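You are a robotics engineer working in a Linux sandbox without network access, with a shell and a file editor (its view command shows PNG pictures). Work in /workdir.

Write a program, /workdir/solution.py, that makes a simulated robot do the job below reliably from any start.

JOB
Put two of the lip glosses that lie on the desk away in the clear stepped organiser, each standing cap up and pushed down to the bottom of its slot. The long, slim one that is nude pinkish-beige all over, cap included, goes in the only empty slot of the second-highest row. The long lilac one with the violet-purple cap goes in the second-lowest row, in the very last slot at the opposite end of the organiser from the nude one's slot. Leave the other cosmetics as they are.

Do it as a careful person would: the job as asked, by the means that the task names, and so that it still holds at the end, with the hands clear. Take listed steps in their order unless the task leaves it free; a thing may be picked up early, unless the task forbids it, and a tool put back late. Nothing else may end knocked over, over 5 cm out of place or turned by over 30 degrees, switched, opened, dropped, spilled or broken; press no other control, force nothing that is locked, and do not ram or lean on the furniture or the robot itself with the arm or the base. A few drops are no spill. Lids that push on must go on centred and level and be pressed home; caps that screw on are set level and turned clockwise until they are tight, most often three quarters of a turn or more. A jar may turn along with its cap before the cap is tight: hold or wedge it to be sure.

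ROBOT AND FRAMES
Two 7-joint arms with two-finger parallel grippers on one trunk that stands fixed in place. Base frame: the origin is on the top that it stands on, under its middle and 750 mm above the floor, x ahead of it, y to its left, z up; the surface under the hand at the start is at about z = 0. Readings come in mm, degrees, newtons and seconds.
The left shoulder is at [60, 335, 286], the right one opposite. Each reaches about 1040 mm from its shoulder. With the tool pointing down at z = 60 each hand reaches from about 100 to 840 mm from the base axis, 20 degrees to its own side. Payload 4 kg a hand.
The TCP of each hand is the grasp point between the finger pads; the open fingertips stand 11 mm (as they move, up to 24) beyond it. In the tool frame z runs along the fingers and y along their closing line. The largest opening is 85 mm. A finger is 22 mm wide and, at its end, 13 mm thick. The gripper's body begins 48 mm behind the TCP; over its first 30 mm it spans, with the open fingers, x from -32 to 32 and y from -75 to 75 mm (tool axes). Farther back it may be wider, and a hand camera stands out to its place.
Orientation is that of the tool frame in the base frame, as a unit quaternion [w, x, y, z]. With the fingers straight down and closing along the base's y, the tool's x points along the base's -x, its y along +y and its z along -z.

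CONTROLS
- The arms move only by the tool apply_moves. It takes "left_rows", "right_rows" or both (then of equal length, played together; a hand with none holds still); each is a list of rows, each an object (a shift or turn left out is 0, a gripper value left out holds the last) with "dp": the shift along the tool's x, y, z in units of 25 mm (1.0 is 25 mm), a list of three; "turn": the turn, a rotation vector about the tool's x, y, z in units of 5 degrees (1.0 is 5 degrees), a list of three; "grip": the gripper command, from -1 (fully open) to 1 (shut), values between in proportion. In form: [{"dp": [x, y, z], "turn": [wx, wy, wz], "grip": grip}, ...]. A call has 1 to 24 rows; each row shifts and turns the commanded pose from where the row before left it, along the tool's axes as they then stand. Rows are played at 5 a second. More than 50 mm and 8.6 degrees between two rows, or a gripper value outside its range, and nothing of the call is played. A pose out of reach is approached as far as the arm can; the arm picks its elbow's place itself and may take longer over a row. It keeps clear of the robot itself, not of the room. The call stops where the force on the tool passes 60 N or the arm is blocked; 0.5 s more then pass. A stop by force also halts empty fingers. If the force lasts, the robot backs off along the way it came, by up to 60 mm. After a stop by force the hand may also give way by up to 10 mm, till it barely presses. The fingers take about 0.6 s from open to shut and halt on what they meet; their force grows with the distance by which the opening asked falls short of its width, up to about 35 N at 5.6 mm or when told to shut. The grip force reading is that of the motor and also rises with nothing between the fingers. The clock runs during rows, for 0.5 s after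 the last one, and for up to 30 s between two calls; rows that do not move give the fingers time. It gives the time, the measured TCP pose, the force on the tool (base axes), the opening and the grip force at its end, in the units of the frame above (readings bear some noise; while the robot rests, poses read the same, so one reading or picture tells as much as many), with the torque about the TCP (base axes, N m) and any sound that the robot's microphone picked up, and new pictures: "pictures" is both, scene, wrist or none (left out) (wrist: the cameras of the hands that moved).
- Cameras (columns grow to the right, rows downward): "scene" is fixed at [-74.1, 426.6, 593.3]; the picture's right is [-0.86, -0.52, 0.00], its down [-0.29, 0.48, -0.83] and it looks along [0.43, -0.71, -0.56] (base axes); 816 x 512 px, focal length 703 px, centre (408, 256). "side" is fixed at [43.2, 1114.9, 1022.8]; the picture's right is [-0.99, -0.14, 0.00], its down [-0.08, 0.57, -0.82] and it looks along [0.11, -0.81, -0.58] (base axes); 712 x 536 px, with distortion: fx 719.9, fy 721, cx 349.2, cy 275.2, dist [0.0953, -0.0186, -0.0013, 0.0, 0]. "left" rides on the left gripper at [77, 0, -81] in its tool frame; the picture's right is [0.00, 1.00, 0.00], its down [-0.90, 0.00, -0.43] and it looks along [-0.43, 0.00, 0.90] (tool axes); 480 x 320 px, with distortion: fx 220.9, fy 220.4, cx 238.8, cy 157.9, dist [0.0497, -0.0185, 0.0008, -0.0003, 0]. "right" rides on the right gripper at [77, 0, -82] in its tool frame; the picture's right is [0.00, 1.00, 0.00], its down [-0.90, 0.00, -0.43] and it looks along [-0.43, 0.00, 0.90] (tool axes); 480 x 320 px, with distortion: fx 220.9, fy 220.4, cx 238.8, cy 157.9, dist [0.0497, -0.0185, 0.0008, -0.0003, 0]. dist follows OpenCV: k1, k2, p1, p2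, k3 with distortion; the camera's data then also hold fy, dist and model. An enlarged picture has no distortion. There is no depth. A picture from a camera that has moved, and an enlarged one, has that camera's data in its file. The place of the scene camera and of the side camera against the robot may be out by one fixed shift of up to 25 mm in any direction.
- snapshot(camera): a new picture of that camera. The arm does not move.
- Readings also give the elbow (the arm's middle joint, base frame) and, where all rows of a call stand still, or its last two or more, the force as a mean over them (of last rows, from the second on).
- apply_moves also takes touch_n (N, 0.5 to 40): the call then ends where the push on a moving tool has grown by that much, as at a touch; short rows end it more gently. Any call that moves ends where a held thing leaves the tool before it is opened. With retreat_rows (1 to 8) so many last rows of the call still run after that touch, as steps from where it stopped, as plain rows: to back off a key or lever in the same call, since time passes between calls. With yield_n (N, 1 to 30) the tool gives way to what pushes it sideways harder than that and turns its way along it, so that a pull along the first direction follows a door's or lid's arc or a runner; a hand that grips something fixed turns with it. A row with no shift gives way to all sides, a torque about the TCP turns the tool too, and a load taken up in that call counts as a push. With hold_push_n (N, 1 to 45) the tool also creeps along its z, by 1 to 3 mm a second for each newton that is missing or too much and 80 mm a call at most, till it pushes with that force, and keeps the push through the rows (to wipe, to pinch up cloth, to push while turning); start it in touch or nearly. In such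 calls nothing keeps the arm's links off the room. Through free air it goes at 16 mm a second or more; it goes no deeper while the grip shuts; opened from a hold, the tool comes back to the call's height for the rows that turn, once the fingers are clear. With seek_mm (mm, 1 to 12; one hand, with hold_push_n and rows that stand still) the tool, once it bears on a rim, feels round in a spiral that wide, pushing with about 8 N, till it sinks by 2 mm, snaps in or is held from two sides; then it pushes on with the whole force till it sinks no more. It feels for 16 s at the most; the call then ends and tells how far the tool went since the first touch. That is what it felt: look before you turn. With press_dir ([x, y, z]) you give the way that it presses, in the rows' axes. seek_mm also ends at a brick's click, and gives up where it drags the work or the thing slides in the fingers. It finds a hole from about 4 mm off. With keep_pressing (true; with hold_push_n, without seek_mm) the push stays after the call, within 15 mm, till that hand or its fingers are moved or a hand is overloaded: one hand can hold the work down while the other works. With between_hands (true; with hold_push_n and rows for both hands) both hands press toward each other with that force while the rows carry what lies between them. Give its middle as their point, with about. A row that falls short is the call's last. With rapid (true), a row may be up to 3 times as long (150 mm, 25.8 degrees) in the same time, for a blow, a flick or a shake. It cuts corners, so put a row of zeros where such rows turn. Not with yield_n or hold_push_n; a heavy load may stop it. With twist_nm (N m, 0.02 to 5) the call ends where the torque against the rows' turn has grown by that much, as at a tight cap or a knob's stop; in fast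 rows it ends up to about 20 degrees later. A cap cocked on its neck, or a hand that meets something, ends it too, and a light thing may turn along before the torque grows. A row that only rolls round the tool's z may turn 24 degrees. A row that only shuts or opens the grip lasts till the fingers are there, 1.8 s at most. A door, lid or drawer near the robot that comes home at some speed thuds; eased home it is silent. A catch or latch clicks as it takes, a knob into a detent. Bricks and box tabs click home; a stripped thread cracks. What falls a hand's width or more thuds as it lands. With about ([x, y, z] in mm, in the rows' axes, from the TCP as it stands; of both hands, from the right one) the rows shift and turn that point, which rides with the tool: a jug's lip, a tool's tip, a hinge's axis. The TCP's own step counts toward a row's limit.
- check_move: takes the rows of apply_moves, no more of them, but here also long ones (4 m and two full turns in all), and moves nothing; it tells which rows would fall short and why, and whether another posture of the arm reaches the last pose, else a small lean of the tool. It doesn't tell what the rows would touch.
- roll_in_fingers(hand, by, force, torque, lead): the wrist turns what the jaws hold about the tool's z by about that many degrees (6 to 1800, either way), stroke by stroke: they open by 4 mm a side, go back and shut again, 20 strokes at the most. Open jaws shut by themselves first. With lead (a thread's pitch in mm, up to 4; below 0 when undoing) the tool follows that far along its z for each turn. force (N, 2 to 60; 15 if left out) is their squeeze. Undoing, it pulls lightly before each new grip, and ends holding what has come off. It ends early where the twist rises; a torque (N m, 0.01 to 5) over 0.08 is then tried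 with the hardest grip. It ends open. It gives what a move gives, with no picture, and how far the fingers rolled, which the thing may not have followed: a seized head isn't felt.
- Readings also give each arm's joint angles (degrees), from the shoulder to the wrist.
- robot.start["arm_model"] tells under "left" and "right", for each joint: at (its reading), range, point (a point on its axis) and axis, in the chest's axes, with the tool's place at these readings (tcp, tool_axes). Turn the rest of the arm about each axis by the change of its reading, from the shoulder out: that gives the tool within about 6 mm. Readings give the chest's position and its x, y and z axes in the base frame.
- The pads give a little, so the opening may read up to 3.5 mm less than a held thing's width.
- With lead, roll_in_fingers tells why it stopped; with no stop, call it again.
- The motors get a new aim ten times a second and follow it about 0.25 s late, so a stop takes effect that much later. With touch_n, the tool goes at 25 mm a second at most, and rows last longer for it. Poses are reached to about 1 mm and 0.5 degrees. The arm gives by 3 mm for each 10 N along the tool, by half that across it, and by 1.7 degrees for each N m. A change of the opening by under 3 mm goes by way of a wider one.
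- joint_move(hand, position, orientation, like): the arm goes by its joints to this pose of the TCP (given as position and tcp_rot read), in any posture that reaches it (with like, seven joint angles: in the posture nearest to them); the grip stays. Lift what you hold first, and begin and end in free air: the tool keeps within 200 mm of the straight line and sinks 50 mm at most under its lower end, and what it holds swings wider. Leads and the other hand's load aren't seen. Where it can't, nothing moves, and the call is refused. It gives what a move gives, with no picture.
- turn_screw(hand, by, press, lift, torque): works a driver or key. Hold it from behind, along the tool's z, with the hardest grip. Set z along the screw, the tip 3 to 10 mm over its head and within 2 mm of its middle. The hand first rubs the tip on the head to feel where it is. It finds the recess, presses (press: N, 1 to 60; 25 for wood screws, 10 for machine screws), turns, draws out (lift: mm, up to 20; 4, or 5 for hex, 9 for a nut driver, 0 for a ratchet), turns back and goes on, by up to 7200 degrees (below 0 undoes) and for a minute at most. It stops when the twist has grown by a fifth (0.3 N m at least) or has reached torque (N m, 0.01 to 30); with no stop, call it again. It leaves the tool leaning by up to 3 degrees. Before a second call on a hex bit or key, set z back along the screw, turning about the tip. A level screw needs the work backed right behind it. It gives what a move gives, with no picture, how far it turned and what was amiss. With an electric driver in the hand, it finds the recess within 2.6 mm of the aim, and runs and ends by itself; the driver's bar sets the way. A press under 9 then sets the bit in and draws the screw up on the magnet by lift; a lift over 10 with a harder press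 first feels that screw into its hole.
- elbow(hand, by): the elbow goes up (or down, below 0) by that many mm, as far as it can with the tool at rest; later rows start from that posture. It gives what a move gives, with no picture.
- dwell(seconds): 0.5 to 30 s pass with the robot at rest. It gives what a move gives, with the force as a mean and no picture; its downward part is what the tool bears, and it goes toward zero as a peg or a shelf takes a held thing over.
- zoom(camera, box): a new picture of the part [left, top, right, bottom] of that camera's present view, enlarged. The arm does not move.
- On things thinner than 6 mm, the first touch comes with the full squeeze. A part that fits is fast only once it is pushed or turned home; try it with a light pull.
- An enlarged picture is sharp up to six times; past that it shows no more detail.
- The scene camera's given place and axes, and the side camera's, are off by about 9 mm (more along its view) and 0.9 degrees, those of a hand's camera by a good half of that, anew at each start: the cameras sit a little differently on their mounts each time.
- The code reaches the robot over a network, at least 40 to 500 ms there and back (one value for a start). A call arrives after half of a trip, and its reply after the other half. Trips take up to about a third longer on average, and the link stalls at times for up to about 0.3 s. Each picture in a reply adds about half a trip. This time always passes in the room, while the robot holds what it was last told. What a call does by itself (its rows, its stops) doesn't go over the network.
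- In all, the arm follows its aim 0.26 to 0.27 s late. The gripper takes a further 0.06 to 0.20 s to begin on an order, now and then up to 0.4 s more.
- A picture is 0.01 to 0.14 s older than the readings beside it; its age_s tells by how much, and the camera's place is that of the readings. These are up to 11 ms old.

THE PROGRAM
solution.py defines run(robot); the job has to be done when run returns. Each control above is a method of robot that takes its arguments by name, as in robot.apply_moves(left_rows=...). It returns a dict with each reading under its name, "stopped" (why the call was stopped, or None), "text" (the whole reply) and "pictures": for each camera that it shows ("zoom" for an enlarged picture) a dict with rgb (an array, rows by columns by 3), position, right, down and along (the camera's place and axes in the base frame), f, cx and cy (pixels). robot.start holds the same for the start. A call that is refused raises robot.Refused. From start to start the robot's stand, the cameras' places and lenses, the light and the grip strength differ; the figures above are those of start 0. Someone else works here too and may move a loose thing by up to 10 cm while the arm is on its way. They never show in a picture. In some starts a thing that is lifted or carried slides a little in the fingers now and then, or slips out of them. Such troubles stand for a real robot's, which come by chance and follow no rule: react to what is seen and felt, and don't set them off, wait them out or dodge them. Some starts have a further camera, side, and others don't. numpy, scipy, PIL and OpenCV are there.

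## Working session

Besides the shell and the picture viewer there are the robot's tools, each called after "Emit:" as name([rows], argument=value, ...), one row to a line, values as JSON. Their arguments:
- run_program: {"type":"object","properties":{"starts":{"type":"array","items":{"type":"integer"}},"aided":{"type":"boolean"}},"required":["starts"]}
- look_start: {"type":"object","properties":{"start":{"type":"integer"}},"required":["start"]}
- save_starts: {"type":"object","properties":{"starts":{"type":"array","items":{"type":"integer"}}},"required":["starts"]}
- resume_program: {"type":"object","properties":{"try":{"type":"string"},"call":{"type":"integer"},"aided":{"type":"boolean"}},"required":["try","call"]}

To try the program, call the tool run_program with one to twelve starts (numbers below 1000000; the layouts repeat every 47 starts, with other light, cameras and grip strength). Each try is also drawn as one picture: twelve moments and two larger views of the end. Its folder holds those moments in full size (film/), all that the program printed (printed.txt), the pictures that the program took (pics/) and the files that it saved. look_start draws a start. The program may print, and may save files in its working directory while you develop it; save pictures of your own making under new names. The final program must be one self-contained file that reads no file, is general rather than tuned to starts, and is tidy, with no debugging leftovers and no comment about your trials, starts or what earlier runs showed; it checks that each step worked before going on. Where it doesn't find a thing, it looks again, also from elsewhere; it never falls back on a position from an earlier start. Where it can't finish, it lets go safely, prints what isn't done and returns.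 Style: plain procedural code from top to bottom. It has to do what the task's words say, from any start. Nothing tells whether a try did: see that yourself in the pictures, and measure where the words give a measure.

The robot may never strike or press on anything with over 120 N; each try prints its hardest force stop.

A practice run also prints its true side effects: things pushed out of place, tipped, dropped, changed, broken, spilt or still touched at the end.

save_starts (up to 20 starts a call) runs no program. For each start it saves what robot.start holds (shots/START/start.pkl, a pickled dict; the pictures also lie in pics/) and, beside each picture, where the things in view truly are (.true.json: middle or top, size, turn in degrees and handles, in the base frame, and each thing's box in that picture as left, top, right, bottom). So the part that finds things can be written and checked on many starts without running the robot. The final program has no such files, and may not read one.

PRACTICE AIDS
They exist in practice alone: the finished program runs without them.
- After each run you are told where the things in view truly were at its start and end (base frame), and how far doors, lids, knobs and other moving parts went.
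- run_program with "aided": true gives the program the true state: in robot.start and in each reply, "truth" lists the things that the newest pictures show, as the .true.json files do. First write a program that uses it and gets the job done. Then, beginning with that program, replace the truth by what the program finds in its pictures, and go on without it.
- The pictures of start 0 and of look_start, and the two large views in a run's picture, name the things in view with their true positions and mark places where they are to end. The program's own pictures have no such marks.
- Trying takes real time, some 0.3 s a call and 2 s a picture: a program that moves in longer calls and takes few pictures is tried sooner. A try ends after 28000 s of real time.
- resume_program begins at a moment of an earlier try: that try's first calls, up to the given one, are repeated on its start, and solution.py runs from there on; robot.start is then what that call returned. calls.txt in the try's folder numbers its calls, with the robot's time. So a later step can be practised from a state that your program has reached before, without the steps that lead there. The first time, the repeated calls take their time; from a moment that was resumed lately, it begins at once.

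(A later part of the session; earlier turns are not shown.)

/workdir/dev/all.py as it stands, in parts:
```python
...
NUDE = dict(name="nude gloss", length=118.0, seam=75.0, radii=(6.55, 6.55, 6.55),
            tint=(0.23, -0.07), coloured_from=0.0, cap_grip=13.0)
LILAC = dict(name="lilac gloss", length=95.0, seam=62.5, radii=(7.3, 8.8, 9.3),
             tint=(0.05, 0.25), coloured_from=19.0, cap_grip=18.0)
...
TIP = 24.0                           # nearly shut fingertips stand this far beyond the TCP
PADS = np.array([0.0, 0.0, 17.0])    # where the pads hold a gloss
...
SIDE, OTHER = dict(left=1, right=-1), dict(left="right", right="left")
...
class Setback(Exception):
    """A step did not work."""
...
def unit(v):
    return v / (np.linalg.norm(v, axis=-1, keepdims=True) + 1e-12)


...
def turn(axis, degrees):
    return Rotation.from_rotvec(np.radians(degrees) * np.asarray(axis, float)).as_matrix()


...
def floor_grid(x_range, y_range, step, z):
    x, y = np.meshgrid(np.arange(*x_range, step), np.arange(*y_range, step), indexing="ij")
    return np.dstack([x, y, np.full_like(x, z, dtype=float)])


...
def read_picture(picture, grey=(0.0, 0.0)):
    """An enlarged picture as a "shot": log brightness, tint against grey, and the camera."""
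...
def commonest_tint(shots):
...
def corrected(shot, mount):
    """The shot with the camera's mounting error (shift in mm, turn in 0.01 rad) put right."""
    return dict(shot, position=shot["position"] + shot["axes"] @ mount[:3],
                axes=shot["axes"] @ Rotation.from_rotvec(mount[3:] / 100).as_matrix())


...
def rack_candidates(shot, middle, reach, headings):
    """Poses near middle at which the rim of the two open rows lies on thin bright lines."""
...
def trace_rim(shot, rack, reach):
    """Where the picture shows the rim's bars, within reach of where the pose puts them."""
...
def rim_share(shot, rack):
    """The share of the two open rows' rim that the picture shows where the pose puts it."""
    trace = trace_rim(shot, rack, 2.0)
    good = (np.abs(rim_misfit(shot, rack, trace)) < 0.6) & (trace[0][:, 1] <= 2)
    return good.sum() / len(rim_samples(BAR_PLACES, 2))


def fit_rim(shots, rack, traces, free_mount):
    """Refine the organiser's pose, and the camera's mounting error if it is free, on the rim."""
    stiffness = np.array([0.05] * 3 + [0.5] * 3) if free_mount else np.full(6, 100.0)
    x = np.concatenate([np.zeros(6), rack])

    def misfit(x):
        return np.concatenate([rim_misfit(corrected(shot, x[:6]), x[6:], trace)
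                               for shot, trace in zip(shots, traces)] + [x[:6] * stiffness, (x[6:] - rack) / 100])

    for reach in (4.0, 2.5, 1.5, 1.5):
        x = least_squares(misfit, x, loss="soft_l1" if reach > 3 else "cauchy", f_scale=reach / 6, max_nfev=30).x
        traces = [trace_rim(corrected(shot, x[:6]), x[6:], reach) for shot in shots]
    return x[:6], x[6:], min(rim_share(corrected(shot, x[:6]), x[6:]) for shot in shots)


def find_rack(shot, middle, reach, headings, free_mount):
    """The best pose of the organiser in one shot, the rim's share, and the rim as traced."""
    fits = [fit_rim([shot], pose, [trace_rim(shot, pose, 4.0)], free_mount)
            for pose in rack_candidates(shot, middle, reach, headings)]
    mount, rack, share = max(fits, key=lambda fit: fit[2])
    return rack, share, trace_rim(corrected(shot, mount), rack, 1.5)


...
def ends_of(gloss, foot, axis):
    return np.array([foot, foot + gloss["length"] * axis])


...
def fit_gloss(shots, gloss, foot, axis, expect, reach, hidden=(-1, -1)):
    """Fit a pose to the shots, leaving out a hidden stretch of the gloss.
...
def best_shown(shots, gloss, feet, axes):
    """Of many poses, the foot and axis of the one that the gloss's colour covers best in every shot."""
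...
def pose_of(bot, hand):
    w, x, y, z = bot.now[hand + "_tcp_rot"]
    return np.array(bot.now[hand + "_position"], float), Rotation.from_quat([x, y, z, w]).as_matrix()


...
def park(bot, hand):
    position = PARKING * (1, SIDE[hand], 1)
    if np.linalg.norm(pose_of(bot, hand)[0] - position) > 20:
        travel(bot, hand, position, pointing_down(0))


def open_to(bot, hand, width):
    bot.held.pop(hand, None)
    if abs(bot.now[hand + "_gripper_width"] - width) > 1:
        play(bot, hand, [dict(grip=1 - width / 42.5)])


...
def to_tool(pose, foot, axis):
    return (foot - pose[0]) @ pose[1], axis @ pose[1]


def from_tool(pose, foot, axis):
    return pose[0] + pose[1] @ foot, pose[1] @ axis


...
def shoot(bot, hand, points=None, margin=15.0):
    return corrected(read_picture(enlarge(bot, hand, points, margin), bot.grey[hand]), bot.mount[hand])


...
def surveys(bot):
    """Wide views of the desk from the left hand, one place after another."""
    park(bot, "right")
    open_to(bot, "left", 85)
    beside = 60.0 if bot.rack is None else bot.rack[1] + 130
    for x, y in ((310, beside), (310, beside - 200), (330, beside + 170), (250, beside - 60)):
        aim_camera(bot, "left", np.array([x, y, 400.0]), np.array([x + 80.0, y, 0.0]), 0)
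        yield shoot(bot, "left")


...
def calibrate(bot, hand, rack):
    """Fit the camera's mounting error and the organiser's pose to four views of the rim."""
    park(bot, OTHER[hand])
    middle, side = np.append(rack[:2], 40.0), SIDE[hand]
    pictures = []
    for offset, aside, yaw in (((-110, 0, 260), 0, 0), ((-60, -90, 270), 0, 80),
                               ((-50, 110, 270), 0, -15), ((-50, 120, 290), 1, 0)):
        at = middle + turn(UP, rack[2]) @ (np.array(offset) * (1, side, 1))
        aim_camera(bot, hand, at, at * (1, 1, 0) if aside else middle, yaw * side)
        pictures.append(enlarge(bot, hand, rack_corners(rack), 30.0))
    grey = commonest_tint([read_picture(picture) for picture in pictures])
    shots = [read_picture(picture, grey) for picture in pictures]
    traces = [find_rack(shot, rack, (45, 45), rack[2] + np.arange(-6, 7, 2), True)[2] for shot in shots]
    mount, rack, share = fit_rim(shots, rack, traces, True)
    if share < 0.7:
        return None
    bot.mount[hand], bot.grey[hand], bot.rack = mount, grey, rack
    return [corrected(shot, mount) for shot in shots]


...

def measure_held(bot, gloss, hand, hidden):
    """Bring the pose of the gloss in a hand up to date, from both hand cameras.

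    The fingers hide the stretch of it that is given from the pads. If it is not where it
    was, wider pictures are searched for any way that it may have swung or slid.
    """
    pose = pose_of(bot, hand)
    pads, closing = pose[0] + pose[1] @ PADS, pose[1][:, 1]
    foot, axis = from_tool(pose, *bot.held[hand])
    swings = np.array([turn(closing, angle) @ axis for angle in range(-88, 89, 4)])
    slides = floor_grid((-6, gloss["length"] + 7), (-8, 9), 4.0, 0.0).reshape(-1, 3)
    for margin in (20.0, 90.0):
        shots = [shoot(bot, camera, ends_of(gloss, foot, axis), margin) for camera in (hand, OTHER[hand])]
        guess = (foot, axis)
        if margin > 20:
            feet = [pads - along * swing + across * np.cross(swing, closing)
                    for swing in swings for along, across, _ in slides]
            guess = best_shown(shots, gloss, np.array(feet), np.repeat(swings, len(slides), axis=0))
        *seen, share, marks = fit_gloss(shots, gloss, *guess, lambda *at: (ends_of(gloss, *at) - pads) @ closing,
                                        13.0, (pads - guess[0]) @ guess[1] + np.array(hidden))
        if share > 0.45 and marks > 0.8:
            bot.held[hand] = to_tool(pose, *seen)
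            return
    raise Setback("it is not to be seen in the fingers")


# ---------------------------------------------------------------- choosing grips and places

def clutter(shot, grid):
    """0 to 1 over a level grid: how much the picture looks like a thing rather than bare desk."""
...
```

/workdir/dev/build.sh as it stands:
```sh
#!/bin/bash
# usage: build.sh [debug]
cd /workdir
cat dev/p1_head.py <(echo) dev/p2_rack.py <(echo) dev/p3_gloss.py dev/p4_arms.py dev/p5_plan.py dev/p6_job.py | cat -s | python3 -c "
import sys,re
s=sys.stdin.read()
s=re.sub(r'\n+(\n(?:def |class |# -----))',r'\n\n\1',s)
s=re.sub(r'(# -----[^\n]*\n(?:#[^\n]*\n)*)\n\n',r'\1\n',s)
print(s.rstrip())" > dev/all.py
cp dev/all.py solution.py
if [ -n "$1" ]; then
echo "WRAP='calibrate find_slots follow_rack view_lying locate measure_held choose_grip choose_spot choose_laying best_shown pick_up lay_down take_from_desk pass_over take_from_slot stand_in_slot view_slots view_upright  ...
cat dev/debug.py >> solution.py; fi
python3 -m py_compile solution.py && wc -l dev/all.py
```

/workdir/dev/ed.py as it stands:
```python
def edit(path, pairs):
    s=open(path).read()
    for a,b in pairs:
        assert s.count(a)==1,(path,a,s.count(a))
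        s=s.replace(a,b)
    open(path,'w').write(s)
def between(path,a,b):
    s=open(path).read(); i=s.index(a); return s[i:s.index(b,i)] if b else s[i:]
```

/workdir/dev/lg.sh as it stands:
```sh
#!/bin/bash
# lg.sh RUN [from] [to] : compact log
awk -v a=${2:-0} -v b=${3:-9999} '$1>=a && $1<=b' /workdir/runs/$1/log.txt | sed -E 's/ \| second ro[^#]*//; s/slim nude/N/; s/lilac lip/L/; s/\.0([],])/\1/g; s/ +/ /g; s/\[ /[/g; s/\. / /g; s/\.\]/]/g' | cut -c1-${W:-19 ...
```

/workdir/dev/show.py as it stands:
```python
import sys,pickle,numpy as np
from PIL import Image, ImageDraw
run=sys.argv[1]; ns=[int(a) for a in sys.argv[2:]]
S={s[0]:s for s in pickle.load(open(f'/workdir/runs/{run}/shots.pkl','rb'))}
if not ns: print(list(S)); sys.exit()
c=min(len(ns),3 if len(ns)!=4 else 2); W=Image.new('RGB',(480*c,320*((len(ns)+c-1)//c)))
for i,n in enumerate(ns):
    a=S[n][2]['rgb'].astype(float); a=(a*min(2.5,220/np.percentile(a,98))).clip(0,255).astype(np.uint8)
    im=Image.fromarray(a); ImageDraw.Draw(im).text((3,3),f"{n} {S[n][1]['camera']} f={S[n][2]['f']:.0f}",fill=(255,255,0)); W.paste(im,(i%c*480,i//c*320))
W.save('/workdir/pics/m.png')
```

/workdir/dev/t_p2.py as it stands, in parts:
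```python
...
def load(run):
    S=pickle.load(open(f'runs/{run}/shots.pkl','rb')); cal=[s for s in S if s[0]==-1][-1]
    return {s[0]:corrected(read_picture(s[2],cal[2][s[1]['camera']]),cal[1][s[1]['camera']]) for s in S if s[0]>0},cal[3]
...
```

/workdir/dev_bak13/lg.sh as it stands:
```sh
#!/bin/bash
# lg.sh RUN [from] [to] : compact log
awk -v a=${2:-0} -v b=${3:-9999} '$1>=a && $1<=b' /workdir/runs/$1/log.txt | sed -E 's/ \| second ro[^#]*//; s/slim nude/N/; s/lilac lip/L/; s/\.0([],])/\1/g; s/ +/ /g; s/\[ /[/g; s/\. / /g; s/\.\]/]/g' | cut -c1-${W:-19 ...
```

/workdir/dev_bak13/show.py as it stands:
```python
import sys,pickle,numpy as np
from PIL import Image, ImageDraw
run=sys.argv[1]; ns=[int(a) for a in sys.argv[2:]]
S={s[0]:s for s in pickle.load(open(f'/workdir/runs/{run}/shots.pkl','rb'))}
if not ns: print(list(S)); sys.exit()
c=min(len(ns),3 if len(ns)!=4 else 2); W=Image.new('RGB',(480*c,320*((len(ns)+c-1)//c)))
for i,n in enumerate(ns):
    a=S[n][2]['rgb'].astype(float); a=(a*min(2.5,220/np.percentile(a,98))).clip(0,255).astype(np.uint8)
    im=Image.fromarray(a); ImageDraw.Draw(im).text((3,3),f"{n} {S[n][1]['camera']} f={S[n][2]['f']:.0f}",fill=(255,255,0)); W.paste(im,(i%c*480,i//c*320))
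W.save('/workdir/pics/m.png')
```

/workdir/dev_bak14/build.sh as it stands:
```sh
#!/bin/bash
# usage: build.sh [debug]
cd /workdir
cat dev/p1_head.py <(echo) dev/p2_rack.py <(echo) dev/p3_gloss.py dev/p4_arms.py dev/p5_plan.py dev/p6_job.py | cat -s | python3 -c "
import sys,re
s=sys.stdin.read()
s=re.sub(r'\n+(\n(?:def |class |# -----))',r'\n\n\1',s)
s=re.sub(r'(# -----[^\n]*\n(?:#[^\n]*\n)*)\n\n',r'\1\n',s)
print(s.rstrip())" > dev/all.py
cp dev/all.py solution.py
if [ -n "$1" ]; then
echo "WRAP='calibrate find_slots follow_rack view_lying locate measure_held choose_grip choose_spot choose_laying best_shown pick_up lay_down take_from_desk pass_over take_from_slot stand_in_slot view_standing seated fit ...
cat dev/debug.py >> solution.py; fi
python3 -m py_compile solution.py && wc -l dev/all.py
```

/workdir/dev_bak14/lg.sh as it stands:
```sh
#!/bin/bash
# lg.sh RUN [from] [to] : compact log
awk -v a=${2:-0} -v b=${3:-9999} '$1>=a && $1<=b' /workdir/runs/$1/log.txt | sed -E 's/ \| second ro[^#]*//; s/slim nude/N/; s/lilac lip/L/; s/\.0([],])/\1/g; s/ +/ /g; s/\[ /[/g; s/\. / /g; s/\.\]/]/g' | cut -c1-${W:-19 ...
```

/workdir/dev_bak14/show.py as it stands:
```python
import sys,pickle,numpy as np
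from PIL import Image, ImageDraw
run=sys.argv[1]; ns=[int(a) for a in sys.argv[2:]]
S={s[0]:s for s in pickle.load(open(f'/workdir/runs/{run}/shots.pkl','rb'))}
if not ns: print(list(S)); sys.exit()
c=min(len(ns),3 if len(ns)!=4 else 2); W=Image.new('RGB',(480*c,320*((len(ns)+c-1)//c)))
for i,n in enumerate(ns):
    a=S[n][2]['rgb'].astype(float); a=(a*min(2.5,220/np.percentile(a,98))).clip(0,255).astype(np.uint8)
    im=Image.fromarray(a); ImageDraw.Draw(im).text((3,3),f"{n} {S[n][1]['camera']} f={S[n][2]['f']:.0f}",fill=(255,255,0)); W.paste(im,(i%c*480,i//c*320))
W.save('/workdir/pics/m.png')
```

```bash
cd /workdir; cp -r dev dev_bak18; cat dev/ed.py; python3 - <<'E'
exec(open('dev/ed.py').read())
edit('dev/p2_rack.py',[('''def find_rack(shot, middle, reach, headings, free_mount):
    """The best pose of the organiser in one shot, the rim's share, and the rim as traced."""
    fits = [fit_rim([shot], pose, [trace_rim(shot, pose, 4.0)], free_mount)
            for pose in rack_candidates(shot, middle, reach, headings)]
    mount, rack, share = max(fits, key=lambda fit: fit[2])
    return rack, share, trace_rim(corrected(shot, mount), rack, 1.5)
''','''def find_rack(shot, middle, reach, headings, free_mount, depths=(0,)):
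    """The best pose of the organiser in one shot, the rim's share, and the rim as traced.

    The search is made for each of the depths, by which the camera may be off along its view.
    """
    views = [corrected(shot, np.array([0, 0, depth, 0, 0, 0])) for depth in depths]
    fits = [(view, *fit_rim([view], pose, [trace_rim(view, pose, 4.0)], free_mount))
            for view in views for pose in rack_candidates(view, middle, reach, headings)]
    view, mount, rack, share = max(fits, key=lambda fit: fit[3])
    return rack, share, trace_rim(corrected(view, mount), rack, 1.5)
''')])
edit('dev/p4_arms.py',[('''    traces = [find_rack(shot, rack, (45, 45), rack[2] + np.arange(-6, 7, 2), True)[2] for shot in shots]
''','''    headings = rack[2] + np.arange(-6, 7, 2)
    traces = [find_rack(shot, rack, (45, 45), headings, True, (-14, 0, 14))[2] for shot in shots]
'''),
('''    park(bot, "right")
    open_to(bot, "left", 85)
    beside = 60.0 if bot.rack is None else bot.rack[1] + 130
    for x, y in ((310, beside), (310, beside - 200), (330, beside + 170), (250, beside - 60)):
        aim_camera''','''    open_to(bot, "left", 85)
    beside = 60.0 if bot.rack is None else bot.rack[1] + 130
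    for x, y in ((310, beside), (310, beside - 200), (330, beside + 170), (250, beside - 60)):
        park(bot, "right")
        aim_camera''')])
E
dev/build.sh debug
cat > dev/t_c2.py <<'E'
import pickle,sys,glob,time
exec(open('dev/all.py').read())
np.set_printoptions(precision=1,suppress=True,linewidth=200)
rng=np.random.default_rng(1)
for run in sorted(glob.glob('runs/018_start*')):
    S=pickle.load(open(f'{run}/shots.pkl','rb')); cals=[i for i,s in enumerate(S) if s[0]==-1]
    rack0=S[cals[0]][3]
    # search stage with a large made-up error
    m0=S[cals[0]][1]['left']
    for dz in (-22,22):
        e=np.array([*rng.normal(0,4,2),dz,*rng.normal(0,0.8,3)])
        wide,close=[corrected(corrected(read_picture(S[k][2]),m0),-e) for k in (0,1)]
        headings=np.arange(-180,180,3)
        g=find_rack(wide, wide["position"] + (70, 0, 0), (150, 220), headings, True)
        r,share,_=find_rack(close,g[0],(55,55),headings,True)
        out=f'{run[5:]} dz {dz} search {g[0]-rack0} {r-rack0} {share:.2f}'
        for i,hand in zip(cals,('left','right')):
            pictures=[s[2] for s in S[i-4:i]]; m=S[i][1][hand]
            if not m.any(): m=np.array([0,0,-18,0,0,0.])
            grey = commonest_tint([read_picture(p) for p in pictures]); shots=[corrected(corrected(read_picture(p, grey),m),-e) for p in pictures]
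            rack=r if hand=='left' else rack0
            t=time.time()
            traces=[find_rack(shot, rack, (45, 45), rack[2] + np.arange(-6, 7, 2), True,(-14,0,14))[2] for shot in shots]
            mount,r2,share=fit_rim(shots,rack,traces,True)
            out+=f' | {r2-rack0} z{mount[2]:.1f} {share:.2f} {time.time()-t:.1f}s'
        print(out,flush=True)
E
timeout 570 python3 dev/t_c2.py
```

```text
def edit(path, pairs):
    s=open(path).read()
    for a,b in pairs:
        assert s.count(a)==1,(path,a,s.count(a))
        s=s.replace(a,b)
    open(path,'w').write(s)
def between(path,a,b):
    s=open(path).read(); i=s.index(a); return s[i:s.index(b,i)] if b else s[i:]
1252 dev/all.py
018_start36 dz -22 search [-1.4  1.2  0.7] [-2.5 27.4  0.5] 0.84 | [-0.  0.  0.] z-22.0 1.00 3.1s | [-0.8 -0.1 -0.1] z-22.0 1.00 3.0s
018_start36 dz 22 search [-24.1 -14.1   0.4] [-26.6   2.9   0.3] 0.59 | [ 0. -0.  0.] z22.0 1.00 3.1s | [-0.8 -0.1 -0.1] z22.0 1.00 3.0s
018_start41 dz -22 search [-4.9  2.6 -0.1] [-4.1  0.8 -0.2] 1.00 | [0. 0. 0.] z-22.0 0.88 3.2s | [ 0.1 -0.2 -0.1] z-22.0 1.00 3.3s
018_start41 dz 22 search [-32.    1.    0.1] [ -2.  -25.8  -0. ] 0.85 | [0. 0. 0.] z22.0 0.88 3.7s | [ 0.1 -0.2 -0.1] z22.0 1.00 3.3s
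018_start42 dz -22 search [ -3.4 -18.8  -1.1] [ -4.  -27.4  -1.3] 0.84 | [-0. -0. -0.] z-22.0 0.99 3.0s | [ 0.3  0.  -0.1] z-22.0 0.98 3.2s
018_start42 dz 22 search [-1.  -9.6  0.3] [-33.5  11.6   0.2] 0.61 | [-0.  0. -0.] z22.0 0.99 3.1s | [ 0.3  0.  -0.1] z22.0 0.98 3.1s
018_start44 dz -22 search [ 3.3 -5.6  0.4] [ 3.6 -7.7  0.3] 1.00 | [ 0.  0. -0.] z-22.1 0.98 3.2s | [ 0.6  0.2 -0. ] z-22.1 0.98 3.6s
018_start44 dz 22 search [-29.  -14.5   0.2] [-30.4   1.2   0.2] 0.59 | [ 0. -0. -0.] z22.0 0.98 3.4s | [ 0.6  0.2 -0. ] z22.0 0.98 3.2s
018_start45 dz -22 search [ 1.3 10.7 -0. ] [ 2.1 32.9  0. ] 0.84 | [-0. -0.  0.] z-22.1 0.98 3.7s | [-0.2 -0.4 -0. ] z-22.0 1.00 3.5s
018_start45 dz 22 search [-33.5   4.1   0.6] [-29.3 -19.4   0.6] 0.51 | [ 0. -0.  0.] z22.0 0.98 3.2s | [-0.2 -0.4 -0. ] z22.0 1.00 3.2s
018_start47 dz -22 search [34.4 -9.   0.5] [5.9 0.2 0.5] 0.95 | [-0. -0. -0.] z-22.0 0.79 3.3s | [-0.4 -0.3  0.1] z-22.0 0.97 3.2s
018_start47 dz 22 search [-18.9 -15.6   0.2] [-31.7   9.7  -0. ] 0.55 | [-0. -0. -0.] z22.0 0.79 3.3s | [-0.4 -0.3  0.1] z22.0 0.97 3.1s
018_start48 dz -22 search [25.1  2.2 -0. ] [32.1  2.7  0.2] 0.81 | [ 0. -0.  0.] z-22.0 0.96 3.0s | [-0.1 -0.6  0.1] z-21.6 0.95 3.0s
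018_start48 dz 22 search [-8.3  4.6  0.1] [-33.8   3.8   0.2] 0.59 | [ 0. -0. -0.] z22.0 0.96 3.3s | [-0.1 -0.6  0.1] z22.4 0.95 3.2s
018_start49 dz -22 search [-0.4 -3.5  0.2] [ 0.2 -4.   0.1] 1.00 | [-0.  0. -0.] z-22.0 1.00 3.7s | [-0.2 -0.2  0. ] z-22.0 1.00 3.9s
018_start49 dz 22 search [-31.1   1.9  -0.1] [-30.1   1.1  -0.1] 0.59 | [-0.  0. -0.] z22.0 1.00 4.3s | [-0.2 -0.2  0. ] z22.0 1.00 3.9s
018_start50 dz -22 search [ 2.2 -0.9  0.4] [ 1.5 -2.   0.5] 1.00 | [0. 0. 0.] z-22.0 1.00 3.7s | [-0.4 -0.  -0.1] z-22.0 1.00 3.8s
018_start50 dz 22 search [-20.4   5.6   0.3] [-23.    3.7   0.3] 0.60 | [ 0. -0.  0.] z22.0 1.00 3.9s | [-0.4 -0.  -0.1] z22.0 1.00 3.8s
018_start51 dz -22 search [27.3 -2.   0.6] [28.5 -1.7  0.5] 0.81 | [ 0. -0.  0.] z-22.0 0.95 4.2s | [ 0.3 -0.5 -0.1] z-22.0 1.00 4.0s
018_start51 dz 22 search [-44.2   7.8   0.4] [-3.7 10.1  0.2] 1.00 | [-0.  0.  0.] z21.9 0.95 3.8s | [ 0.3 -0.5 -0.1] z21.9 1.00 3.8s
018_start52 dz -22 search [-4.1  1.5  0.7] [ -3.6 -19.9   0.6] 0.84 | [ 0. -0. -0.] z-22.0 0.95 4.0s | [-0.6 -0.5  0. ] z-22.0 1.00 4.0s
018_start52 dz 22 search [-31.3   0.    0.1] [-29.    3.8   0.1] 0.59 | [-0.  0. -0.] z22.0 0.95 3.9s | [-0.6 -0.5  0. ] z22.0 1.00 4.2s
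018_start53 dz -22 search [3.3 4.6 0.1] [-0.1  2.9  0. ] 1.00 | [-0.  0.  0.] z-22.0 1.00 4.1s | [-0.2  0.4  0.1] z-22.0 1.00 4.3s
018_start53 dz 22 search [-16.7 -16.6   0.6] [-22.7   7.2   0.5] 0.59 | [ 0. -0.  0.] z22.0 1.00 4.2s | [-0.2  0.4  0.1] z22.0 1.00 4.0s
```

```bash
cd /workdir; cat > dev/t_c3.py <<'E'
import pickle,sys,glob,time,os
exec(open('dev/all.py').read())
np.set_printoptions(precision=2,suppress=True,linewidth=200)
seen=set(); rows=[]
for run in sorted(glob.glob('runs/01*_start*'),reverse=True):
    n=run.split('start')[1]
    if n in seen or not os.path.exists(f'{run}/shots.pkl'): continue
    S=pickle.load(open(f'{run}/shots.pkl','rb')); cals=[i for i,s in enumerate(S) if s[0]==-1]
    if len(cals)!=2: continue
    seen.add(n)
    for i,hand in zip(cals,('left','right')):
        if not S[i][1][hand].any(): continue
        sh=[rim_share(corrected(read_picture(s[2]),S[i][1][hand]),S[i][3]) for s in S[i-4:i]]
        rows.append((min(sh),run,hand,np.array(sh),[s[0] for s in S[i-4:i]]))
for r in sorted(rows,key=lambda r:r[0])[:10]: print(*r[1:])
print(len(rows))
E
python3 dev/t_c3.py
```

```text
runs/018_start47 left [0.98 0.79 0.86 0.97] [6, 8, 10, 12]
runs/014_start20 left [0.98 0.84 0.97 0.92] [6, 8, 10, 12]
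runs/018_start41 left [0.89 1.   1.   1.  ] [6, 8, 10, 12]
runs/017_start34 left [0.95 0.89 0.99 1.  ] [6, 8, 10, 12]
runs/012_start14 left [1.   1.   1.   0.92] [5, 7, 9, 11]
runs/015_start21 right [1.   0.93 1.   1.  ] [16, 18, 20, 22]
runs/016_start28 left [1.   1.   1.   0.94] [12, 14, 16, 18]
runs/014_start16 left [0.94 1.   1.   1.  ] [12, 14, 16, 18]
runs/018_start52 left [0.95 1.   1.   1.  ] [6, 8, 10, 12]
runs/010_start10 left [1.   1.   1.   0.95] [5, 7, 9, 11]
89
```

```bash
cd /workdir; python3 dev/show.py 018_start47 6 8 10 12
```

```text
(no output)
```

View /workdir/pics/m.png

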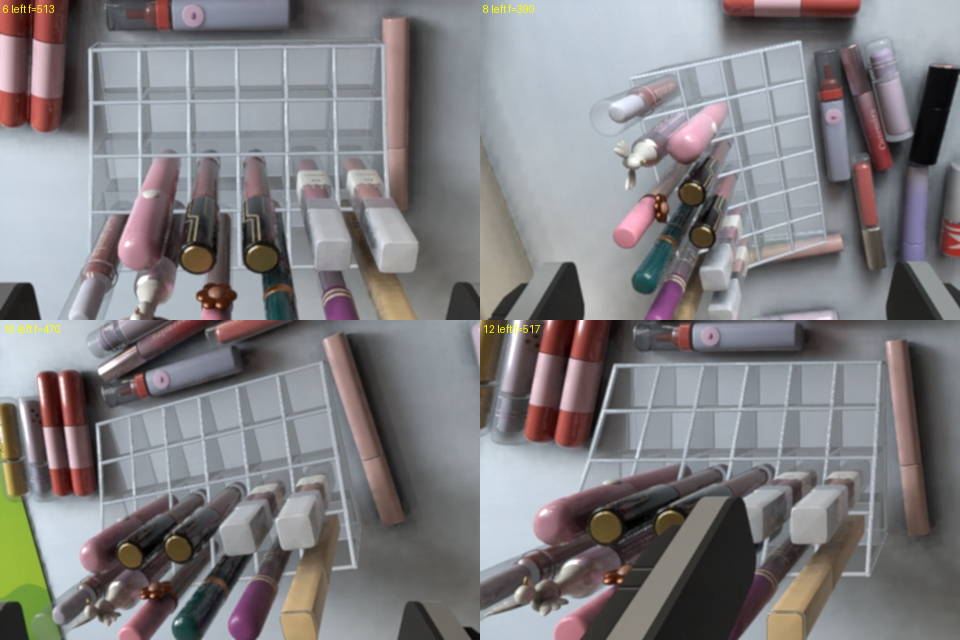

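```bash
cd /workdir; python3 - <<'E'
exec(open('dev/ed.py').read())
edit('dev/p2_rack.py',[('''min(rim_share(corrected(shot, x[:6]), x[6:]) for shot in shots)''','''np.mean([rim_share(corrected(shot, x[:6]), x[6:]) for shot in shots])''')])
edit('dev/p4_arms.py',[('''    if share < 0.7:
        return None''','''    if share < 0.75:
        return None''')])
E
dev/build.sh debug
cat > dev/mk_held.py <<'E'
# collect every measure_held call
import pickle,sys,glob,os,re
exec(open('dev/all.py').read())
out=[]
for run in sorted(glob.glob('runs/01[2-9]_start*'))+sorted(glob.glob('runs/0[2-9]*_start*')):
    if not os.path.exists(f'{run}/shots.pkl'): continue
    S=pickle.load(open(f'{run}/shots.pkl','rb')); cals=[s for s in S if s[0]==-1]
    if len(cals)<2: continue
    cal=cals[-1]; P={s[0]:s for s in S if s[0]>0}
    held=None; gloss=NUDE
    for line in open(f'{run}/log.txt'):
        m=re.search(r'> pick_up = .*\(\(\[([^]]*)\], \[([^]]*)\]',line)
        if m: held=('left',np.array(m[1].split(),float),unit(np.array(m[2].split(),float)))
        if '> pass_over' in line or '> take_from_slot' in line: held=('right',np.array([0,0,TIP-gloss['cap_grip']+gloss['length']]),np.array([0,0,-1.]))
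        if '> put_away' in line: gloss=LILAC
        if 'measure_held' in line and held:
            n=int(line.split()[0]); ks=[n]
            while ks[0]-1 in P: ks.insert(0,ks[0]-1)
            t=P[n][4]
            if t is None: continue
            t=t if isinstance(t,list) else t['things']
            T=[x for x in t if x['name']==('slim nude lip gloss' if gloss is NUDE else 'lilac lip gloss')]
            out.append(dict(run=run,n=n,gloss=gloss['name'],held=held,now=P[n][3],truth=T[0] if T else None,ok='SETBACK' not in line,
              pics=[(P[k][1]['camera'],P[k][2]) for k in ks],mount=cal[1],grey=cal[2]))
            m=re.search(r'\(\(\[([^]]*)\], \[([^]]*)\]',line)
            if m: held=(held[0],np.array(m[1].split(),float),unit(np.array(m[2].split(),float)))
pickle.dump(out,open('dev/held.pkl','wb')); print(len(out),out[0]['truth'])
E
python3 dev/mk_held.py
```

```text
1252 dev/all.py
203 {'name': 'slim nude lip gloss', 'centre': [380.0, 290.0, 97.0], 'size': [13.0, 13.0, 84.0], 'yaw': -179.0, 'tilt': 45, 'foot_top_z': [62.0, 131.0]}
```

```bash
cd /workdir; cat > dev/t_h.py <<'E'
import pickle,sys
exec(open('dev/all.py').read())
np.set_printoptions(precision=2,suppress=True,linewidth=200)
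D=pickle.load(open('dev/held.pkl','rb'))
res={}
for d in D:
    gloss=NUDE if d['gloss']==NUDE['name'] else LILAC; hand=d['held'][0]; T=d['truth']
    if T is None: continue
    bot=SimpleNamespace(now=d['now']); pose=pose_of(bot,hand)
    pads, closing = pose[0] + pose[1] @ PADS, pose[1][:, 1]
    foot,axis=from_tool(pose,*d['held'][1:]); hidden=(-30,14) if hand=='left' else (-15,30)
    shots=[corrected(read_picture(p,d['grey'][c]),d['mount'][c]) for c,p in d['pics'][:2]]
    if len(shots)<2: continue
    line=''; bad=False
    for w in (None,0.3,0.1):
        if w is None: ex=lambda *at:(ends_of(gloss,*at)-pads)@closing
        else: ex=lambda f,a: np.array([1.4*(f+((pads-f)@a)*a-pads)@closing, w*100*a@closing])
        f,a,share,marks=fit_gloss(shots,gloss,foot,axis,ex,13.0,(pads-foot)@axis+np.array(hidden))
        err=f+(42 if gloss is NUDE else 36)*a-T['centre']; tilt=np.degrees(np.arccos(a[2]))
        line+=f' | {err} dt{tilt-T.get("tilt",0):.1f} side{np.degrees(a@closing):.1f} s{share:.2f} m{marks:.1f}'
        res.setdefault((hand,w),[]).append([*err,np.degrees(a@closing),share])
        bad|= share<0.7 or np.abs(err).max()>2.5
    if bad: print(d['run'][5:],d['n'],d['gloss'][:4],hand,len(d['pics']),d['ok'],line)
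for k,v in res.items():
    v=np.array(v); v=v[v[:,4]>0.7]; print(k,len(v),v.mean(0),v.std(0))
E
python3 dev/t_h.py
```

```text
012_start14 157 lila right 2 True  | [-1.38 -0.21  2.96] dt0.9 side0.0 s0.92 m2.1 | [-1.36 -0.38  2.95] dt1.2 side0.5 s0.92 m2.1 | [-1.36 -0.38  2.97] dt1.2 side0.6 s0.92 m2.1
013_start17 107 nude right 2 True  | [-1.03 -0.74  2.82] dt-0.1 side-0.4 s0.98 m2.0 | [-1.04 -0.67  2.86] dt-0.1 side-0.4 s0.98 m2.0 | [-1.04 -0.66  2.86] dt-0.1 side-0.4 s0.98 m2.0
013_start17 198 lila left 2 False  | [-0.71  2.31 -0.2 ] dt-59.0 side0.2 s0.23 m1.0 | [-1.24  3.36  0.95] dt-56.7 side2.7 s0.55 m1.0 | [-0.98  2.96  0.42] dt-57.3 side3.8 s0.55 m1.0
013_start17 252 lila right 2 True  | [-1.03 -0.55  2.64] dt-0.5 side-0.2 s0.96 m2.0 | [-1.03 -0.44  2.74] dt-0.1 side-0.4 s0.96 m2.0 | [-1.04 -0.42  2.74] dt-0.0 side-0.6 s0.96 m2.0
013_start21 77 nude right 2 True  | [-0.05 -0.39  2.47] dt0.3 side0.1 s1.00 m3.1 | [-0.05 -0.4   2.5 ] dt0.3 side0.1 s1.00 m3.1 | [-0.05 -0.39  2.51] dt0.3 side0.1 s1.00 m3.1
013_start21 136 lila left 2 False  | [-1.1   0.68  0.47] dt-76.9 side-0.1 s0.14 m0.9 | [-1.62  7.1  26.64] dt-84.3 side0.1 s0.23 m0.9 | [-1.39  6.9  25.33] dt-83.8 side-1.6 s0.23 m0.7
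013_start43 183 lila left 2 False  | [  0.97 -15.03  47.23] dt33.4 side0.0 s0.09 m0.0 | [  0.98 -16.4   46.12] dt32.2 side-0.2 s0.14 m0.0 | [  0.64 -16.63  45.99] dt31.5 side1.9 s0.14 m0.0
014_start23 246 lila right 2 True  | [ 0.09  0.72 18.71] dt-0.1 side-0.1 s0.88 m0.0 | [ 0.09  0.76 18.71] dt-0.1 side-0.3 s0.88 m0.0 | [ 0.09  0.78 18.71] dt-0.0 side-0.4 s0.88 m0.0
016_start38 376 lila left 4 True  | [-0.52  3.73 -1.59] dt-134.2 side0.0 s0.14 m0.0 | [-0.53  3.64 -1.72] dt-134.4 side0.1 s0.14 m0.0 | [-0.56  3.5  -1.76] dt-133.8 side0.9 s0.14 m0.0
017_start25 179 lila right 2 True  | [-1.59 -0.05  2.5 ] dt-0.0 side-0.1 s0.96 m2.5 | [-1.6   0.03  2.52] dt-0.1 side-0.3 s0.96 m2.5 | [-1.63  0.07  2.58] dt-0.1 side-0.4 s0.96 m2.5
017_start29 80 nude right 2 True  | [-1.49 -0.87  3.27] dt0.6 side0.2 s0.96 m3.0 | [-1.39 -0.94  3.09] dt0.5 side0.4 s0.96 m3.0 | [-1.39 -0.93  3.09] dt0.5 side0.4 s0.96 m3.0
017_start32 227 lila left 4 True  | [ 1.89  7.36 48.32] dt52.8 side0.0 s0.09 m0.0 | [ 1.93  7.62 49.2 ] dt49.1 side-0.4 s0.09 m0.0 | [ 2.09  7.03 48.68] dt48.7 side-2.6 s0.14 m0.0
017_start36 251 lila left 4 True  | [-0.7   8.6  10.04] dt-74.5 side0.2 s0.27 m0.6 | [-0.75  7.39  9.68] dt-78.0 side1.3 s0.41 m0.5 | [-0.7   6.24  9.54] dt-81.6 side2.8 s0.45 m0.4
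017_start39 181 lila right 2 True  | [-0.85  0.72  2.65] dt-0.6 side0.2 s0.92 m2.7 | [-0.84  0.67  2.61] dt-0.7 side0.4 s0.92 m2.7 | [-0.83  0.63  2.62] dt-0.6 side0.5 s0.96 m2.7
018_start44 137 nude right 4 True  | [-1.28 12.6   4.27] dt-9.2 side-0.2 s0.46 m1.6 | [-1.36  0.52  2.09] dt-0.2 side9.6 s0.96 m3.1 | [-1.42  0.33  1.95] dt0.3 side10.1 s0.96 m3.0
018_start44 259 nude left 2 True  | [-1.1  -0.3   2.65] dt1.5 side-0.1 s0.82 m4.5 | [-1.12 -0.3   2.65] dt1.5 side-0.1 s0.82 m4.5 | [-1.12 -0.3   2.65] dt1.5 side-0.1 s0.82 m4.5
018_start49 251 nude right 2 True  | [-0.57  0.61  2.52] dt-0.5 side0.5 s1.00 m3.0 | [-0.55  0.52  2.49] dt-0.4 side0.6 s1.00 m3.0 | [-0.55  0.52  2.49] dt-0.4 side0.7 s1.00 m3.0
('left', None) 101 [-0.11 -0.46  0.63  0.05  0.91] [0.62 0.64 0.72 0.24 0.08]
('left', 0.3) 101 [-0.08 -0.46  0.64  0.11  0.91] [0.57 0.65 0.73 0.5  0.09]
('left', 0.1) 101 [-0.08 -0.47  0.65  0.13  0.91] [0.55 0.65 0.73 0.6  0.09]
('right', None) 95 [-0.18 -0.07  1.57  0.07  0.96] [0.77 0.54 1.94 0.26 0.04]
('right', 0.3) 96 [-0.19 -0.11  1.57  0.26  0.97] [0.77 0.53 1.93 1.06 0.03]
('right', 0.1) 96 [-0.19 -0.11  1.57  0.27  0.97] [0.77 0.53 1.93 1.13 0.03]
```

```bash
cd /workdir; python3 - <<'E'
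exec(open('dev/ed.py').read())
old=between('dev/p4_arms.py','def measure_held',None)
edit('dev/p4_arms.py',[(old,'''def measure_held(bot, gloss, hand, hidden):
    """Bring the pose of the gloss in a hand up to date, from both hand cameras.

    The fingers hide the stretch of it that is given from the pads. If it is not where it
    was, wider pictures are searched for any way that it may have swung or slid.
    """
    pose = pose_of(bot, hand)
    pads, closing = pose[0] + pose[1] @ PADS, pose[1][:, 1]
    foot, axis = from_tool(pose, *bot.held[hand])
    swings = np.array([unit(turn(closing, angle) @ axis + aside * closing)
                       for angle in range(-88, 89, 4) for aside in (-0.15, 0, 0.15)])
    slides = floor_grid((-6, gloss["length"] + 7), (-8, 9), 4.0, 0.0).reshape(-1, 3)

    def off_the_pads(foot, axis):
        return np.array([1.4 * (foot + ((pads - foot) @ axis) * axis - pads), 30 * axis]) @ closing

    for margin in (20.0, 90.0):
        shots = [shoot(bot, camera, ends_of(gloss, foot, axis), margin) for camera in (hand, OTHER[hand])]
        guess = (foot, axis)
        if margin > 20:
            feet = pads - slides[:, :1] * swings[:, None] + slides[:, 1:2] * np.cross(swings, closing)[:, None]
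            guess = best_shown(shots, gloss, feet.reshape(-1, 3), np.repeat(swings, len(slides), axis=0))
        *seen, share, marks = fit_gloss(shots, gloss, *guess, off_the_pads, 13.0,
                                        (pads - guess[0]) @ guess[1] + np.array(hidden))
        if share > 0.6 and marks > 0.8:
            bot.held[hand] = to_tool(pose, *seen)
            return
    raise Setback("it is not to be seen in the fingers")
''')])
E
dev/build.sh debug
cat > dev/t_h2.py <<'E'
import pickle,sys
exec(open('dev/all.py').read())
np.set_printoptions(precision=2,suppress=True,linewidth=200)
D=pickle.load(open('dev/held.pkl','rb'))
_fit=fit_gloss; log=[]
def fit_gloss(*a):
    r=_fit(*a); log.append(r); return r
shares=[]
for d in D:
    gloss=NUDE if d['gloss']==NUDE['name'] else LILAC; hand=d['held'][0]; T=d['truth']
    if T is None or len(d['pics'])<2: continue
    shots=[corrected(read_picture(p,d['grey'][c]),d['mount'][c]) for c,p in d['pics']]
    it=iter(shots*2); shoot=lambda *a: next(it); log.clear()
    bot=SimpleNamespace(now=d['now'],held={hand:d['held'][1:]})
    try: measure_held(bot,gloss,hand,(-30,14) if hand=='left' else (-15,30)); ok=True
    except Setback: ok=False
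    f,a,share,marks=log[-1]; err=f+(42 if gloss is NUDE else 36)*a-T['centre']; tilt=np.degrees(np.arccos(a[2]))
    if len(log)>1 or share<0.76: print(d['run'][5:],d['n'],d['gloss'][:4],hand,len(shots),ok,len(log),err,f'dt{tilt-T.get("tilt",0):.1f} s{share:.2f} m{marks:.1f}')
    if len(log)==1:   # stage 2 alone, on the close pictures
        pass
E
python3 dev/t_h2.py
```

```text
1256 dev/all.py
013_start17 198 lila left 2 True 2 [-1.22 -0.06  1.38] dt-2.1 s0.91 m2.8
013_start21 136 lila left 2 False 2 [  2.1  -26.32 -19.4 ] dt-82.4 s0.89 m0.0
013_start43 183 lila left 2 True 2 [ 0.16  0.62 -0.48] dt0.9 s1.00 m3.4
014_start23 246 lila right 2 True 2 [ 0.24  0.49 -0.02] dt0.1 s0.89 m2.4
016_start38 376 lila left 4 False 2 [ -0.28 -14.81 -27.87] dt-138.2 s0.50 m1.0
017_start32 227 lila left 4 True 2 [ 2.27  3.31 -9.07] dt-3.1 s0.62 m0.9
017_start36 251 lila left 4 True 2 [ 0.96 -0.24  0.09] dt1.4 s1.00 m5.1
017_start39 77 nude left 2 True 1 [-1.18 -0.42  0.61] dt0.5 s0.71 m4.9
```

```bash
cd /workdir; W=200 dev/lg.sh 016_start38 372 380;  W=200 dev/lg.sh 017_start32 224 230; python3 dev/show.py 016_start38 373 374 375 376; cp pics/m.png pics/m1.png; python3 dev/show.py 017_start32 224 225 226 227
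```

```text
372 730.5  r 5 [381.2 200.8 190.5] w 34.4 F [0.1 0 0.4] q [12 45 -52 101 18 14 120] # N [402, -79, 58] y91.0 t0 | L [380, 278, 96] y-79.0 t166## 
374 730.5 > fit_gloss = ([379.5 301 64 ], [-0.001 -0.536 0.844], 0.14, 0) [0.1s]
376 730.5 > best_shown = ([379.9 243.4 26.1], [-0.006 0.476 0.879]) [0.0s]
376 730.5 > fit_gloss = ([379.9 246.1 36.6], [-0.006 0.474 0.881], 0.50, 1) [0.0s]
376 730.5 > measure_held = None [0.4s] (([-11.4 -0 92.4], [0.289 0 -0.957]))
376 730.5 ! pass_over SETBACK it has shifted too far in the fingers
377 733.2  r 6 [380.2 165.4 227 ] w 34.4 F [0.3 -0.5 0.4] q [4 41 -58 103 14 18 123] # N [402, -79, 58] y91.0 t0 | L [380, 278, 96] y-79.0 t166## 
378 737.0  r 16 [391.6 -399.7 298.7] w 34.4 F [-0.2 0.5 -0.6] q [-73 28 -89 101 28 80 159] # N [402, -79, 58] y91.0 t0 | L [380, 278, 96] y-79.0 t166## 
378 737.0 > choose_laying = ([395.8 307.3 65 ], arr) [0.2s]
379 742.6  l 24 [395.3 306.3 113.1] w 15.8 F [-0.3 -0.4 1.3] q [-50 57 -51 100 6 67 -52] # N [402, -79, 58] y91.0 t0 | L [389, 294, 88] y79.0 t104## 
380 743.6  l 2 [396.1 306.9 112.7] w 15.8 F [0.9 -1 -0.5] q [-49 56 -49 99 4 68 -57] # N [402, -79, 58] y91.0 t0 | L [388, 295, 87] y98.0 t103## 
225 443.3 > fit_gloss = ([379.9 306.5 76.6], [0 -0.837 0.548], 0.09, 0) [0.0s]
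227 443.3 > best_shown = ([379.9 257.2 16.9], [-0.003 0.219 0.976]) [0.0s]
227 443.3 > fit_gloss = ([379.9 270.9 4.5], [-0.002 0.019 1 ], 0.81, 0.91) [0.0s]
227 443.3 > measure_held = None [0.3s] (([-58.3 -0 92.6], [0.699 0 -0.716]))
227 443.3 ! pass_over SETBACK it has shifted too far in the fingers
228 445.9  r 6 [379.7 160.9 229.4] w 34.3 F [1.2 -0.1 0.3] q [4 41 -59 104 13 18 124] # N [402, -80, 58] y-178.0 t0 | L [378, 269, 48] y95.0 t4## 
229 449.7  r 16 [387.4 -399.9 300.1] w 34.3 F [-0.4 1.7 -0.6] q [-74 26 -89 101 27 79 160] # N [402, -80, 58] y-178.0 t0 | L [378, 269, 48] y95.0 t4## 
229 449.7 > choose_laying = ([407.1 318.9 50.2], arr) [0.1s]
230 452.9  l 24 [411.1 298.6 99.9] w 0.1 F [-0.9 0.3 -0.6] q [-58 56 -58 110 11 50 25] # N [402, -80, 58] y-178.0 t0 | L [391, 259, 8] y99.0 t89## stopped in row 13 (left hand): the held thing left th
230 452.9 ! lay_down SETBACK it slipped out of the fingers
```

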